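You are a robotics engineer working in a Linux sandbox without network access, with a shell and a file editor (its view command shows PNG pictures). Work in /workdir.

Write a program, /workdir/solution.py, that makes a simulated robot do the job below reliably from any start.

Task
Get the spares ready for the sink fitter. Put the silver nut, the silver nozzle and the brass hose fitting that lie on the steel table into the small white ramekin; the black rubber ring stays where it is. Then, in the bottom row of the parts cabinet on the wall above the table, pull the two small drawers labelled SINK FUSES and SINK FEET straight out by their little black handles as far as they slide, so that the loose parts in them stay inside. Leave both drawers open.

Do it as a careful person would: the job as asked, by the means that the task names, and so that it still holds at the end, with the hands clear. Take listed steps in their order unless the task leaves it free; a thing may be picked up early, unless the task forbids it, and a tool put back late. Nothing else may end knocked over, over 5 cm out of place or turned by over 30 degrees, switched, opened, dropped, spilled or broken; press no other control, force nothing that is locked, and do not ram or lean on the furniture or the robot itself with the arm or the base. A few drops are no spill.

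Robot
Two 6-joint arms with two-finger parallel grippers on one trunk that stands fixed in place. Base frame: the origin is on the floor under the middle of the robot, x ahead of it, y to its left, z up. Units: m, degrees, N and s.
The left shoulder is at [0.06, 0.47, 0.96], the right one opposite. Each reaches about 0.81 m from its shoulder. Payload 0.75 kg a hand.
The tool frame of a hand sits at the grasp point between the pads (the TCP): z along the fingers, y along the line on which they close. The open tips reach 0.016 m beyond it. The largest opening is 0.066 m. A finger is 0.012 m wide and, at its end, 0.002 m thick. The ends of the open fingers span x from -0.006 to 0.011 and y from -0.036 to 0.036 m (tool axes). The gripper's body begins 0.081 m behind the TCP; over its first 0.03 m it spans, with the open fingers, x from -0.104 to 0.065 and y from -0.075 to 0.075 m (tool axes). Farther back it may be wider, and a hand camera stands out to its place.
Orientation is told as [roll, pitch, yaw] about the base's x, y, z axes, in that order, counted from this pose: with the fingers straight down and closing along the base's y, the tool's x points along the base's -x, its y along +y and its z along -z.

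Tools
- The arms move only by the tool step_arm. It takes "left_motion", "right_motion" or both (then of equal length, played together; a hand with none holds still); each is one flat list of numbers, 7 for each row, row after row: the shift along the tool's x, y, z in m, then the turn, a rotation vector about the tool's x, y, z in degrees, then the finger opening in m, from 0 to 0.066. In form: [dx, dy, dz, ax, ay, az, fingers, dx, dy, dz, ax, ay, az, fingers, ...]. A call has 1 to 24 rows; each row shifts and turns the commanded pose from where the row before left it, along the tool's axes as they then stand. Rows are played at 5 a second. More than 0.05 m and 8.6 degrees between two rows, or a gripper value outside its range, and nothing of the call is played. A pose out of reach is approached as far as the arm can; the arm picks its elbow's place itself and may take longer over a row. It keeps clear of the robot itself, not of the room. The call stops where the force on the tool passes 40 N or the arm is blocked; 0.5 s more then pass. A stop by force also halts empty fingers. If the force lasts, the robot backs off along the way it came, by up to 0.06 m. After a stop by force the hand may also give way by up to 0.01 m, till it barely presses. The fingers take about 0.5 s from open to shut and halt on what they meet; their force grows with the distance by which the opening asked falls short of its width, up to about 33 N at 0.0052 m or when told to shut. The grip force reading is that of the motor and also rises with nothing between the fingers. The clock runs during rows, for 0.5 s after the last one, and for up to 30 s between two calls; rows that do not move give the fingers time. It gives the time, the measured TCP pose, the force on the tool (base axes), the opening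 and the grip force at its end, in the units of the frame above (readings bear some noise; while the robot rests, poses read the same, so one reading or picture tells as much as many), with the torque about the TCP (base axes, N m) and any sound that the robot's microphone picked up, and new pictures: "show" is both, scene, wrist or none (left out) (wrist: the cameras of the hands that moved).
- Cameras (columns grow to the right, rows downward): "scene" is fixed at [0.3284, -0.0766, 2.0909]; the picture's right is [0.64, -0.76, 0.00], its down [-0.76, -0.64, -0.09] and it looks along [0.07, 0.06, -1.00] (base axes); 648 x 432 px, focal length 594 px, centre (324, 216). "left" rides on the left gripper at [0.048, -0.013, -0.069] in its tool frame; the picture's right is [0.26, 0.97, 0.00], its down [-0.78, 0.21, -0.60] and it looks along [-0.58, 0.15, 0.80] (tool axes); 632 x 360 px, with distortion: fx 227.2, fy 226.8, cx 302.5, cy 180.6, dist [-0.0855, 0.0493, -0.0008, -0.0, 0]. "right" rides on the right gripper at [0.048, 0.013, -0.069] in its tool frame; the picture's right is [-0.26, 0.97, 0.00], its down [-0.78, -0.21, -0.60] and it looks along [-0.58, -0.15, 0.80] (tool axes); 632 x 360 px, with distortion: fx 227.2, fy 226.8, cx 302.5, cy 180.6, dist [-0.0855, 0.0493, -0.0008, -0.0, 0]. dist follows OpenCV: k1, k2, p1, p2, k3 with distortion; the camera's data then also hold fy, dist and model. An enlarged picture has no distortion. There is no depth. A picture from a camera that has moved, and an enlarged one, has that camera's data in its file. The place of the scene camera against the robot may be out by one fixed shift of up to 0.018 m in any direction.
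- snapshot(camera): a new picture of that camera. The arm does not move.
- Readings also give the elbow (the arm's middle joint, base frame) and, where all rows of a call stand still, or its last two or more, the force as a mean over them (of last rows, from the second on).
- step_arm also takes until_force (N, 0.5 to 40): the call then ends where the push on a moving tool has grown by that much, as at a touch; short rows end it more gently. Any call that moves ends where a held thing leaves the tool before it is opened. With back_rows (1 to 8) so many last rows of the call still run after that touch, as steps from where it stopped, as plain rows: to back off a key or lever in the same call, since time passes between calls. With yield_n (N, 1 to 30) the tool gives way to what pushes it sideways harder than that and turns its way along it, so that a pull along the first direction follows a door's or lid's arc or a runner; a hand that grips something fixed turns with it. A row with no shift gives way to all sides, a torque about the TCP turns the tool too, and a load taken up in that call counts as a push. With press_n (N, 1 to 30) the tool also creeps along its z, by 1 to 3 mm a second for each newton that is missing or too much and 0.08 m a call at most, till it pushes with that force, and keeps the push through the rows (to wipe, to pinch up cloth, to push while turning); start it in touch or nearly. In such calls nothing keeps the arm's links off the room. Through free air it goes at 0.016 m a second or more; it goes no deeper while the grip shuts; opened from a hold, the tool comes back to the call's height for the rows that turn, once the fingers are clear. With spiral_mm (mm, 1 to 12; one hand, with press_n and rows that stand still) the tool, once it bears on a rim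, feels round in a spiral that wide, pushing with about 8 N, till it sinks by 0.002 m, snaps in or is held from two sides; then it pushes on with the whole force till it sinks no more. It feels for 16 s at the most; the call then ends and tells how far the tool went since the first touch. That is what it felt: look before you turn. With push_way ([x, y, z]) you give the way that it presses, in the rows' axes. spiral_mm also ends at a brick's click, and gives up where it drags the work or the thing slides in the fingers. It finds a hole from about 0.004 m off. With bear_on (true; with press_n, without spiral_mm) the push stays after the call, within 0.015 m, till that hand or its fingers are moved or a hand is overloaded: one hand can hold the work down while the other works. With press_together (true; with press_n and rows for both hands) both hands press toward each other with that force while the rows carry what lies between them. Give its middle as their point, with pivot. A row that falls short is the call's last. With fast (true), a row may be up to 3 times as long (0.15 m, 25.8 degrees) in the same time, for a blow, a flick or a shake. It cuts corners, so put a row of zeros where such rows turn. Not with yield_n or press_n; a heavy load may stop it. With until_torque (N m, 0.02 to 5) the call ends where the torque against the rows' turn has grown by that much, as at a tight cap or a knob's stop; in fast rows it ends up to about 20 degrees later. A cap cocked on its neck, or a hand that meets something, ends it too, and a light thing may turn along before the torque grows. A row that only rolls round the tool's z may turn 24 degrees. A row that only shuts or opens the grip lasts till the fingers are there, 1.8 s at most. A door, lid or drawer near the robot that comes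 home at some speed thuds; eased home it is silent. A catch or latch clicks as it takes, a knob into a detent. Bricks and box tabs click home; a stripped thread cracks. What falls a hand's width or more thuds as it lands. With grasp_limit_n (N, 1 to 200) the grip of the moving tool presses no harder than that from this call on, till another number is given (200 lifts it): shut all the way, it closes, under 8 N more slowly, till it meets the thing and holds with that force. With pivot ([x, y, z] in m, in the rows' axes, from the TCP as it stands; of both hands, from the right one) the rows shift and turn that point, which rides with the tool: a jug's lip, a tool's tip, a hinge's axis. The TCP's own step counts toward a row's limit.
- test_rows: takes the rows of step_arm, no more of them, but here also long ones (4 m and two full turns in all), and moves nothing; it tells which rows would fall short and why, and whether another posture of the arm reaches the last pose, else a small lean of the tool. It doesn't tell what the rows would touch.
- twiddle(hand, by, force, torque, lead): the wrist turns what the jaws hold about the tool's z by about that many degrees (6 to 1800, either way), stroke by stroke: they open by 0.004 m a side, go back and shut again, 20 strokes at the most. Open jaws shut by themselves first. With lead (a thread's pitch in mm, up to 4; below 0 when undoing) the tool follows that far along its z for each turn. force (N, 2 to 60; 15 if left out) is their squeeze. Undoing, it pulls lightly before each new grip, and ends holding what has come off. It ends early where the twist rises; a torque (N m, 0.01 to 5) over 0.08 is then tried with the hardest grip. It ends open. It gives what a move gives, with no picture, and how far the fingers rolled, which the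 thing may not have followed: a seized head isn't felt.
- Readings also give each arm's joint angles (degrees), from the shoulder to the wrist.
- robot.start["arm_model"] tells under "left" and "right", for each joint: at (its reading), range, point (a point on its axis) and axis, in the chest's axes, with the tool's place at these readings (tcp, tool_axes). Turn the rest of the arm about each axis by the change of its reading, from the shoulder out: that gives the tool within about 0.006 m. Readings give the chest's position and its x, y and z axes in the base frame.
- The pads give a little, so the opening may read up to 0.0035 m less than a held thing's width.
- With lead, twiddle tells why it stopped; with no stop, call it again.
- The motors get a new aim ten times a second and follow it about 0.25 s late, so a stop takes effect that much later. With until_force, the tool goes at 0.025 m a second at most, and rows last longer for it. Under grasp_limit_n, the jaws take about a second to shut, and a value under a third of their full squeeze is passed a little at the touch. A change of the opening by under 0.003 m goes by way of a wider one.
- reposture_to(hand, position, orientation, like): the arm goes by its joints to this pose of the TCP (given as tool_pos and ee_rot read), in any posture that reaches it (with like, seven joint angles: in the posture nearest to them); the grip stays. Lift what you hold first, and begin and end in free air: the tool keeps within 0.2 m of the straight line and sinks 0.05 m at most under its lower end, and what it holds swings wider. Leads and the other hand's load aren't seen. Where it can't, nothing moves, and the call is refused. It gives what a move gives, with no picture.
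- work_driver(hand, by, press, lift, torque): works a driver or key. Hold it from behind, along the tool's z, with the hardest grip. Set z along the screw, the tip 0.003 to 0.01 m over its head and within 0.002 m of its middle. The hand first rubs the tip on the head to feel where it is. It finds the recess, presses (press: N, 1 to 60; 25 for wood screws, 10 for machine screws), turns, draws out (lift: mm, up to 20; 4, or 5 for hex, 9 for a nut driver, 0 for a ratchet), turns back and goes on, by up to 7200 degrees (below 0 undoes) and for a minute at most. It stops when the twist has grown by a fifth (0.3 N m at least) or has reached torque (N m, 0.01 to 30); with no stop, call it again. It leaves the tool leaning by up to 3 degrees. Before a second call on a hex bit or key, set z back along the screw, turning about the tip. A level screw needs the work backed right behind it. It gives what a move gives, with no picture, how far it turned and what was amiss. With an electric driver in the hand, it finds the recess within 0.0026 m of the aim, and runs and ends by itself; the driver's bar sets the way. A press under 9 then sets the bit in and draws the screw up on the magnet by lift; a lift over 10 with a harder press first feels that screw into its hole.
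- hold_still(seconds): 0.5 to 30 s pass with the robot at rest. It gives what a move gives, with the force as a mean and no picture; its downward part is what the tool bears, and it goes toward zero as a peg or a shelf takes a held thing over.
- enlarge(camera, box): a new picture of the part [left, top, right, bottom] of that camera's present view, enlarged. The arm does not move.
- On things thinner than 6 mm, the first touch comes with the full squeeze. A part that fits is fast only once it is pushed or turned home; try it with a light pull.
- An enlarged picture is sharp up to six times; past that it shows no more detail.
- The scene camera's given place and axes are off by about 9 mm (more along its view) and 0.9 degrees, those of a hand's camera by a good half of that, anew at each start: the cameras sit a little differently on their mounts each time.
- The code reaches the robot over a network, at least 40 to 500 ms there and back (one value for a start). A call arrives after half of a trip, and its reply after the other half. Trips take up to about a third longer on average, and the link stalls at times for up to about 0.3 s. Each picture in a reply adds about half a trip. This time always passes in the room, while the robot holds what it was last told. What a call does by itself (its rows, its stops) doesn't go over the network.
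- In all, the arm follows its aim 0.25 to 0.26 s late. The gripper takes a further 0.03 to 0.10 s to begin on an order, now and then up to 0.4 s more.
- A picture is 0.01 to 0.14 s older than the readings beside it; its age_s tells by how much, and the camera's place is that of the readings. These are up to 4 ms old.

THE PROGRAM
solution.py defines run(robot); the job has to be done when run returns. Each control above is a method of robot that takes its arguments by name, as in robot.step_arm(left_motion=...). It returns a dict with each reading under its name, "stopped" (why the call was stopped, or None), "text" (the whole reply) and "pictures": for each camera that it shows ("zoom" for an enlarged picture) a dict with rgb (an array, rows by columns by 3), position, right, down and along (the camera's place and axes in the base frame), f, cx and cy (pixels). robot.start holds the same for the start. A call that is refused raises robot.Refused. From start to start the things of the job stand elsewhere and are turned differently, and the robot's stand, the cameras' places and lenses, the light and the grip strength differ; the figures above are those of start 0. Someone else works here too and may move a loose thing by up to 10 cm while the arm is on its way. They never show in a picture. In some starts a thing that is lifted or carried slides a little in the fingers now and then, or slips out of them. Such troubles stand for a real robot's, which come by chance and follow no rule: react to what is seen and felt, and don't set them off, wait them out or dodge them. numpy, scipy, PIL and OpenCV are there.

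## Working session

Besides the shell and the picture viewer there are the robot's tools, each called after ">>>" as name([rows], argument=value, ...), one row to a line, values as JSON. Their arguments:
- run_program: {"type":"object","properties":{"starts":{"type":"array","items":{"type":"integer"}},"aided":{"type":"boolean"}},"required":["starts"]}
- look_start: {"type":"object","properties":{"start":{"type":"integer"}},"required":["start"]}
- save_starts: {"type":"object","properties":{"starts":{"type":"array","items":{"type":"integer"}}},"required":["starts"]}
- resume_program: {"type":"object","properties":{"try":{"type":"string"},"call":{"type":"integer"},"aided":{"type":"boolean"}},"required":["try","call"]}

Start 0 reads:
time: 0.0
left_tool_pos: [0.3002, 0.4697, 1.1581]
left_ee_rot: [0.0, 0.4, 0.1]
left_force: [0.1, -0.3, 0.8]
left_torque: [-0.02, -0.04, -0.02]
left_grip_width: 0.0662
left_finger_force: 0.1
left_joint angles: [0.1, -19.3, 0.0, 90.9, 0.0, 108.9, 0.2]
left_elbow: [0.0181, 0.4696, 1.2615]
right_tool_pos: [0.2937, -0.4097, 0.7592]
right_ee_rot: [0.0, 0.1, 0.2]
right_force: [0.5, 0.1, 0.9]
right_torque: [-0.02, 0.05, 0.03]
right_grip_width: 0.0658
right_finger_force: 0.0
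right_joint angles: [14.5, 13.8, 0.0, 144.2, 0.1, 22.1, 14.1]
right_elbow: [0.1874, -0.4389, 1.2359]
chest position: [0.0001, 0.0001, 0.96]
chest axes: [[1.0, 0.0, 0.0], [0.0, 1.0, 0.0], [0.0, 0.0, 1.0]]
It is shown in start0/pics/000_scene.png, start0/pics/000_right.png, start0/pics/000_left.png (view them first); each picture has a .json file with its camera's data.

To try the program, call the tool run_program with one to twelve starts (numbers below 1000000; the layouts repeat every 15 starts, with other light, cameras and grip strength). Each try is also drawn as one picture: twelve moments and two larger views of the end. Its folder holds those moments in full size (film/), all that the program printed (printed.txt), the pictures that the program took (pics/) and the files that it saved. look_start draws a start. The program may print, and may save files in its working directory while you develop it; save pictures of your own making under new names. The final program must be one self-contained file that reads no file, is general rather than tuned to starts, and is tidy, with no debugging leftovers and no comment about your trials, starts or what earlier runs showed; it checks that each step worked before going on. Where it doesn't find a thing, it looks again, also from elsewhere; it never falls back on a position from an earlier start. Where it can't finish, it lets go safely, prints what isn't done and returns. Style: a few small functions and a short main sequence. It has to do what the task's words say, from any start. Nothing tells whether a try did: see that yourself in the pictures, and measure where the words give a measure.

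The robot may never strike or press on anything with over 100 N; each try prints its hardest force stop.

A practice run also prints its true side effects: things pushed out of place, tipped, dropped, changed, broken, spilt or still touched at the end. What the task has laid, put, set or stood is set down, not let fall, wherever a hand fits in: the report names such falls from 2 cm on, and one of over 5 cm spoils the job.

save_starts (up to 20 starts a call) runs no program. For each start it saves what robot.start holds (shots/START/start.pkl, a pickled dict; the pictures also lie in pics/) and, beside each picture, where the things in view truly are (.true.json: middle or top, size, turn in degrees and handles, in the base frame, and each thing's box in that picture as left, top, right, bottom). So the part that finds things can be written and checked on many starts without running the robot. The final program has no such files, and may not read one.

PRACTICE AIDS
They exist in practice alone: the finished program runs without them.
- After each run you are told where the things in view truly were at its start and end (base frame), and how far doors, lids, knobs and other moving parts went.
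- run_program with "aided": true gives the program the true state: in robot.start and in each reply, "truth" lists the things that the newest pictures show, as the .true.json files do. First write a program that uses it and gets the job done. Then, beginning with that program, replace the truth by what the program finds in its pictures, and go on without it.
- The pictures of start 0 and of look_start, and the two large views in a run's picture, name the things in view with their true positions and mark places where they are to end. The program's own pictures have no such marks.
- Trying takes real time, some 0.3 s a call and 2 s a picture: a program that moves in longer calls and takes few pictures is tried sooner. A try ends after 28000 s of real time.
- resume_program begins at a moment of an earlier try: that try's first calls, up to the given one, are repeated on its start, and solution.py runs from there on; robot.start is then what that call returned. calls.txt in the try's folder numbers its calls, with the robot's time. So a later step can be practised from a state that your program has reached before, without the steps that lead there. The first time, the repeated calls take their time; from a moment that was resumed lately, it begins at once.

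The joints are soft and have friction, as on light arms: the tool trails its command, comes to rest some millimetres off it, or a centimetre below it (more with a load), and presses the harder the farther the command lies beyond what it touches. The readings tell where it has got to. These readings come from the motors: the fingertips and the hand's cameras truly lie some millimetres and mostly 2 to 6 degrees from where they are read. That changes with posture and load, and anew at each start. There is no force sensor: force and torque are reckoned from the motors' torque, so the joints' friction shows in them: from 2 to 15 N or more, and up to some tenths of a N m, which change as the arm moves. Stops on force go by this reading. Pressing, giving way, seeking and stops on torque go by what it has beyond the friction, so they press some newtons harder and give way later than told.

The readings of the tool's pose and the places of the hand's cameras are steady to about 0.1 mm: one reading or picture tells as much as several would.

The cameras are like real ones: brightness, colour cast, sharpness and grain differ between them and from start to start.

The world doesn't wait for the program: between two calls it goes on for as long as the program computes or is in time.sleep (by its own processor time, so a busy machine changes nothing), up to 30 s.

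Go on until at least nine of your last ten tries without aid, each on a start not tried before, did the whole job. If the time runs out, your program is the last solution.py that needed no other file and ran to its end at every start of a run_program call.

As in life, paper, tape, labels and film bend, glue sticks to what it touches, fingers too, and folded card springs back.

```bash
cd /workdir; ls -laR . | head -50; cat start0/pics/*.json; nproc; free -g; python3 -c "import sys, cv2, numpy, scipy; print(sys.version, cv2.__version__, numpy.__version__, scipy.__version__)"; pip list 2>/dev/null
```

```text
.:
total 16
drwxr-xr-x  4 agent agent 4096 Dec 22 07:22 .
drwxr-xr-x 22 root  root  4096 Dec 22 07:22 ..
drwxr-xr-x  2 agent agent 4096 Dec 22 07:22 pics
drwxr-xr-x  3 agent agent 4096 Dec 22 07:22 start0

./pics:
total 8
drwxr-xr-x 2 agent agent 4096 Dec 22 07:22 .
drwxr-xr-x 4 agent agent 4096 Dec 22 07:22 ..

./start0:
total 12
drwxr-xr-x 3 agent agent 4096 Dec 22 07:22 .
drwxr-xr-x 4 agent agent 4096 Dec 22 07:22 ..
drwxr-xr-x 2 agent agent 4096 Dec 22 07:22 pics

./start0/pics:
total 972
drwxr-xr-x 2 agent agent   4096 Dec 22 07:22 .
drwxr-xr-x 3 agent agent   4096 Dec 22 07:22 ..
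-rw-r--r-- 1 agent agent    274 Jan  1  1970 000_left.json
-rw-r--r-- 1 agent agent 297722 Jan  1  1970 000_left.png
-rw-r--r-- 1 agent agent    276 Jan  1  1970 000_right.json
-rw-r--r-- 1 agent agent 257584 Jan  1  1970 000_right.png
-rw-r--r-- 1 agent agent    198 Jan  1  1970 000_scene.json
-rw-r--r-- 1 agent agent 415887 Jan  1  1970 000_scene.png
{"position": [0.2528, 0.4585, 1.2279], "right": [-0.2573, 0.9663, 0.0022], "down": [0.7802, 0.2064, 0.5906], "along": [0.5702, 0.1536, -0.807], "f": 227.2, "cx": 302.5, "cy": 180.6, "fy": 226.8, "dist": [-0.0855, 0.0493, -0.0008, -0.0, 0], "model": "radial", "age_s": 0.111}{"position": [0.2445, -0.3983, 0.8286], "right": [0.2532, 0.9674, -0.001], "down": [0.7782, -0.203, 0.5943], "along": [0.5747, -0.1513, -0.8042], "f": 227.2, "cx": 302.5, "cy": 180.6, "fy": 226.8, "dist": [-0.0855, 0.0493, -0.0008, -0.0, 0], "model": "radial", "age_s": 0.136}{"position": [0.3284, -0.0766, 2.0909], "right": [0.6448, -0.7644, 0.0], "down": [-0.7615, -0.6423, -0.0868], "along": [0.0664, 0.056, -0.9962], "f": 593.5, "cx": 324.0, "cy": 216.0, "age_s": 0.131}2
               total        used        free      shared  buff/cache   available
Mem:               3           0           3           0           0           3
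Swap:              0           0           0
3.13.15 (main, Aug  5 2026, 12:25:43) [GCC 15.3.0] 4.12.0 2.3.5 1.16.1
```

View /workdir/start0/pics/000_scene.png

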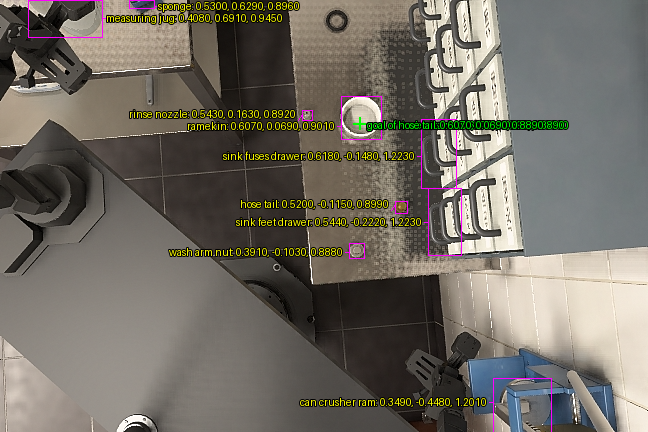

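View /workdir/start0/pics/000_right.png

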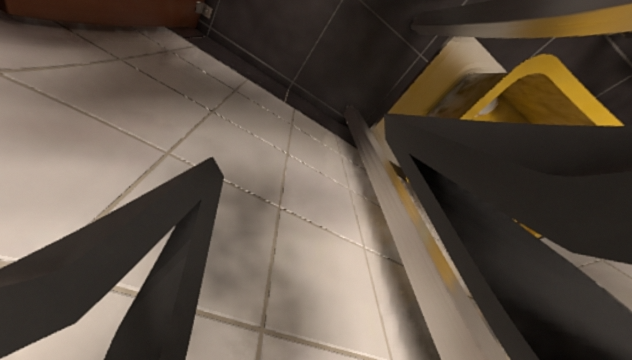

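View /workdir/start0/pics/000_left.png

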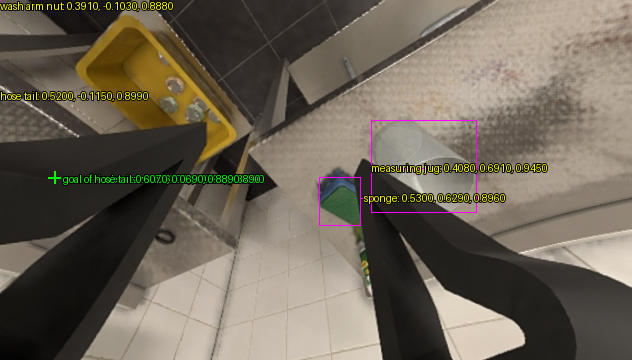

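>>> save_starts(starts=[0,1,2,3,4,5,6,7,8,9,10,11,12,13,14,15,16,17,18,19])

```text
shots/0: start.pkl, pics/000_scene.true.json, pics/000_right.true.json, pics/000_left.true.json
shots/1: start.pkl, pics/000_scene.true.json, pics/000_right.true.json, pics/000_left.true.json
shots/2: start.pkl, pics/000_scene.true.json, pics/000_right.true.json, pics/000_left.true.json
shots/3: start.pkl, pics/000_scene.true.json, pics/000_right.true.json, pics/000_left.true.json
shots/4: start.pkl, pics/000_scene.true.json, pics/000_right.true.json, pics/000_left.true.json
shots/5: start.pkl, pics/000_scene.true.json, pics/000_right.true.json, pics/000_left.true.json
shots/6: start.pkl, pics/000_scene.true.json, pics/000_right.true.json, pics/000_left.true.json
shots/7: start.pkl, pics/000_scene.true.json, pics/000_right.true.json, pics/000_left.true.json
shots/8: start.pkl, pics/000_scene.true.json, pics/000_right.true.json, pics/000_left.true.json
shots/9: start.pkl, pics/000_scene.true.json, pics/000_right.true.json, pics/000_left.true.json
shots/10: start.pkl, pics/000_scene.true.json, pics/000_right.true.json, pics/000_left.true.json
shots/11: start.pkl, pics/000_scene.true.json, pics/000_right.true.json, pics/000_left.true.json
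shots/12: start.pkl, pics/000_scene.true.json, pics/000_right.true.json, pics/000_left.true.json
shots/13: start.pkl, pics/000_scene.true.json, pics/000_right.true.json, pics/000_left.true.json
shots/14: start.pkl, pics/000_scene.true.json, pics/000_right.true.json, pics/000_left.true.json
shots/15: start.pkl, pics/000_scene.true.json, pics/000_right.true.json, pics/000_left.true.json
shots/16: start.pkl, pics/000_scene.true.json, pics/000_right.true.json, pics/000_left.true.json
shots/17: start.pkl, pics/000_scene.true.json, pics/000_right.true.json, pics/000_left.true.json
shots/18: start.pkl, pics/000_scene.true.json, pics/000_right.true.json, pics/000_left.true.json
shots/19: start.pkl, pics/000_scene.true.json, pics/000_right.true.json, pics/000_left.true.json
```

```bash
cd /workdir; ls shots/0 shots/0/pics; cat shots/0/pics/000_scene.true.json; echo; python3 -c "
import pickle
s=pickle.load(open('shots/0/start.pkl','rb'))
for k,v in s.items():
    if k=='pictures':
        for c,p in v.items(): print(c,{a:(b.shape if hasattr(b,'shape') and b.ndim>1 else b) for a,b in p.items()})
    else: print(k,':',v)
"
python3 -c "
import cv2,numpy as np
ims=[cv2.imread(f'shots/{i}/pics/000_scene.png') for i in range(16)]
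for i,im in enumerate(ims): cv2.putText(im,str(i),(5,25),0,1,(0,255,255),2)
for k in range(4):
    g=ims[4*k:4*k+4]
    cv2.imwrite(f'/tmp/m{k}.png',np.vstack([np.hstack(g[:2]),np.hstack(g[2:])]))
"
```

```text
shots/0:
pics
start.pkl

shots/0/pics:
000_left.json
000_left.png
000_left.true.json
000_right.json
000_right.png
000_right.true.json
000_scene.json
000_scene.png
000_scene.true.json
{"time_s": 0.0, "things": [{"name": "wash arm nut", "centre": [0.391, -0.103, 0.888], "size": [0.03, 0.03, 0.017], "yaw": 12.0, "tilt": 0, "foot_top_z": [0.88, 0.897], "box": [349, 243, 364, 258]}, {"name": "ramekin", "centre": [0.607, 0.069, 0.901], "size": [0.087, 0.087, 0.042], "yaw": 56.0, "tilt": 0, "foot_top_z": [0.88, 0.922], "box": [341, 96, 381, 139]}, {"name": "rinse nozzle", "centre": [0.543, 0.163, 0.892], "size": [0.022, 0.022, 0.024], "yaw": 50.0, "tilt": 0, "foot_top_z": [0.88, 0.904], "box": [302, 110, 312, 120]}, {"name": "hose tail", "centre": [0.52, -0.115, 0.899], "size": [0.026, 0.026, 0.038], "yaw": 121.0, "tilt": 0, "foot_top_z": [0.88, 0.918], "box": [395, 201, 407, 213]}, {"name": "sink fuses drawer", "centre": [0.618, -0.148, 1.223], "handles": [[0.551, -0.081, 1.228]], "moves": "slides", "axis": [-0.71, 0.71, 0.0], "now": -0.0, "shut_open": [0.0, 0.13], "box": [421, 119, 456, 188]}, {"name": "sink feet drawer", "centre": [0.544, -0.222, 1.223], "handles": [[0.477, -0.155, 1.228]], "moves": "slides", "axis": [-0.71, 0.71, 0.0], "now": -0.0, "shut_open": [0.0, 0.13], "box": [428, 188, 461, 255]}, {"name": "measuring jug", "centre": [0.408, 0.691, 0.945], "size": [0.153, 0.109, 0.13], "yaw": 45.0, "tilt": 0, "foot_top_z": [0.88, 1.01], "box": [28, 0, 102, 37]}, {"name": "sponge", "centre": [0.53, 0.629, 0.896], "corners": [[0.522, 0.683, 0.883], [0.484, 0.601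, 0.883], [0.539, 0.576, 0.897], [0.576, 0.657, 0.909]], "top_z": 0.912, "box": [129, 0, 154, 8]}, {"name": "can crusher ram", "centre": [0.349, -0.448, 1.201], "moves": "slides", "axis": [0.0, 0.0, -1.0], "now": 0.0, "shut_open": [0.0, 0.112], "box": [493, 378, 551, 432]}]}
stopped : None
text : time: 0.0
left_tool_pos: [0.3002, 0.4697, 1.1581]
left_ee_rot: [0.0, 0.4, 0.1]
left_force: [0.1, -0.3, 0.8]
left_torque: [-0.02, -0.04, -0.02]
left_grip_width: 0.0662
left_finger_force: 0.1
left_joint angles: [0.1, -19.3, 0.0, 90.9, 0.0, 108.9, 0.2]
left_elbow: [0.0181, 0.4696, 1.2615]
right_tool_pos: [0.2937, -0.4097, 0.7592]
right_ee_rot: [0.0, 0.1, 0.2]
right_force: [0.5, 0.1, 0.9]
right_torque: [-0.02, 0.05, 0.03]
right_grip_width: 0.0658
right_finger_force: 0.0
right_joint angles: [14.5, 13.8, 0.0, 144.2, 0.1, 22.1, 14.1]
right_elbow: [0.1874, -0.4389, 1.2359]
chest position: [0.0001, 0.0001, 0.96]
chest axes: [[1.0, 0.0, 0.0], [0.0, 1.0, 0.0], [0.0, 0.0, 1.0]]
time : 0.0
left_tool_pos : [0.3002, 0.4697, 1.1581]
left_ee_rot : [0.0, 0.4, 0.1]
left_force : [0.1, -0.3, 0.8]
left_torque : [-0.02, -0.04, -0.02]
left_grip_width : 0.0662
left_finger_force : 0.1
left_joint angles : [0.1, -19.3, 0.0, 90.9, 0.0, 108.9, 0.2]
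left_elbow : [0.0181, 0.4696, 1.2615]
right_tool_pos : [0.2937, -0.4097, 0.7592]
right_ee_rot : [0.0, 0.1, 0.2]
right_force : [0.5, 0.1, 0.9]
right_torque : [-0.02, 0.05, 0.03]
right_grip_width : 0.0658
right_finger_force : 0.0
right_joint angles : [14.5, 13.8, 0.0, 144.2, 0.1, 22.1, 14.1]
right_elbow : [0.1874, -0.4389, 1.2359]
chest position : [0.0001, 0.0001, 0.96]
chest axes : [[1.0, 0.0, 0.0], [0.0, 1.0, 0.0], [0.0, 0.0, 1.0]]
scene {'position': array([ 0.3284, -0.0766,  2.0909]), 'right': array([ 0.6448, -0.7644,  0.    ]), 'down': array([-0.7615, -0.6423, -0.0868]), 'along': array([ 0.0664,  0.056 , -0.9962]), 'f': 593.5, 'cx': 324.0, 'cy': 216.0, 'age_s': 0.131, 'rgb': (432, 648, 3)}
right {'position': array([ 0.2445, -0.3983,  0.8286]), 'right': array([ 0.2532,  0.9674, -0.001 ]), 'down': array([ 0.7782, -0.203 ,  0.5943]), 'along': array([ 0.5747, -0.1513, -0.8042]), 'f': 227.2, 'cx': 302.5, 'cy': 180.6, 'fy': 226.8, 'dist': array([-0.0855,  0.0493, -0.0008, -0.    ,  0.    ]), 'model': 'radial', 'age_s': 0.136, 'rgb': (360, 632, 3)}
left {'position': array([0.2528, 0.4585, 1.2279]), 'right': array([-0.2573,  0.9663,  0.0022]), 'down': array([0.7802, 0.2064, 0.5906]), 'along': array([ 0.5702,  0.1536, -0.807 ]), 'f': 227.2, 'cx': 302.5, 'cy': 180.6, 'fy': 226.8, 'dist': array([-0.0855,  0.0493, -0.0008, -0.    ,  0.    ]), 'model': 'radial', 'age_s': 0.111, 'rgb': (360, 632, 3)}
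arm_model : {'left': {'at': [0.1, -19.32, 0.0, 90.87, -0.03, 108.86, 0.16], 'range': [[-175.0, 175.0], [-104.0, 70.0], [0.0, 0.0], [2.0, 178.0], [-175.0, 175.0], [-105.0, 126.0], [-175.0, 175.0]], 'point': [[0.06, 0.47, -0.048], [0.06, 0.47, 0.0], [0.06, 0.47, 0.0], [0.0169, 0.4701, 0.3028], [0.2067, 0.4697, 0.3661], [0.3015, 0.4696, 0.3977], [0.3008, 0.4696, 0.293]], 'axis': [[0.0, 0.0, -1.0], [0.0017, 1.0, 0.0], [0.0, 0.0, 0.0], [0.0017, 1.0, 0.0], [-0.9486, 0.0016, -0.3165], [0.0015, 1.0, 0.0006], [0.0072, -0.0006, 1.0]], 'slides': [False, False, False, False, False, False, False], 'tcp': [0.3002, 0.4697, 0.198], 'tool_axes': [[-1.0, -0.0021, 0.0064], [-0.0021, 1.0, 0.0006], [-0.0064, 0.0006, -1.0]]}, 'right': {'at': [14.46, 13.81, 0.0, 144.21, 0.1, 22.13, 14.13], 'range': [[-175.0, 175.0], [-104.0, 70.0], [0.0, 0.0], [2.0, 178.0], [-175.0, 175.0], [-105.0, 126.0], [-175.0, 175.0]], 'point': [[0.06, -0.47, -0.0481], [0.06, -0.47, 0.0], [0.06, -0.47, 0.0], [0.1853, -0.4377, 0.2771], [0.2578, -0.419, 0.0917], [0.2941, -0.4097, -0.0011], [0.2938, -0.4097, -0.1058]], 'axis': [[0.0, 0.0, 1.0], [-0.2496, 0.9683, 0.0], [0.0, 0.0, 0.0], [-0.2496, 0.9683, 0.0], [0.3625, 0.0934, -0.9273], [-0.2481, 0.9687, 0.0006], [-0.0027, 0.0, -1.0]], 'slides': [False, False, False, False, False, False, False], 'tcp': [0.2936, -0.4097, -0.2008], 'tool_axes': [[-1.0, -0.0033, 0.0019], [-0.0033, 1.0, 0.0], [-0.0019, 0.0, -1.0]]}}
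```

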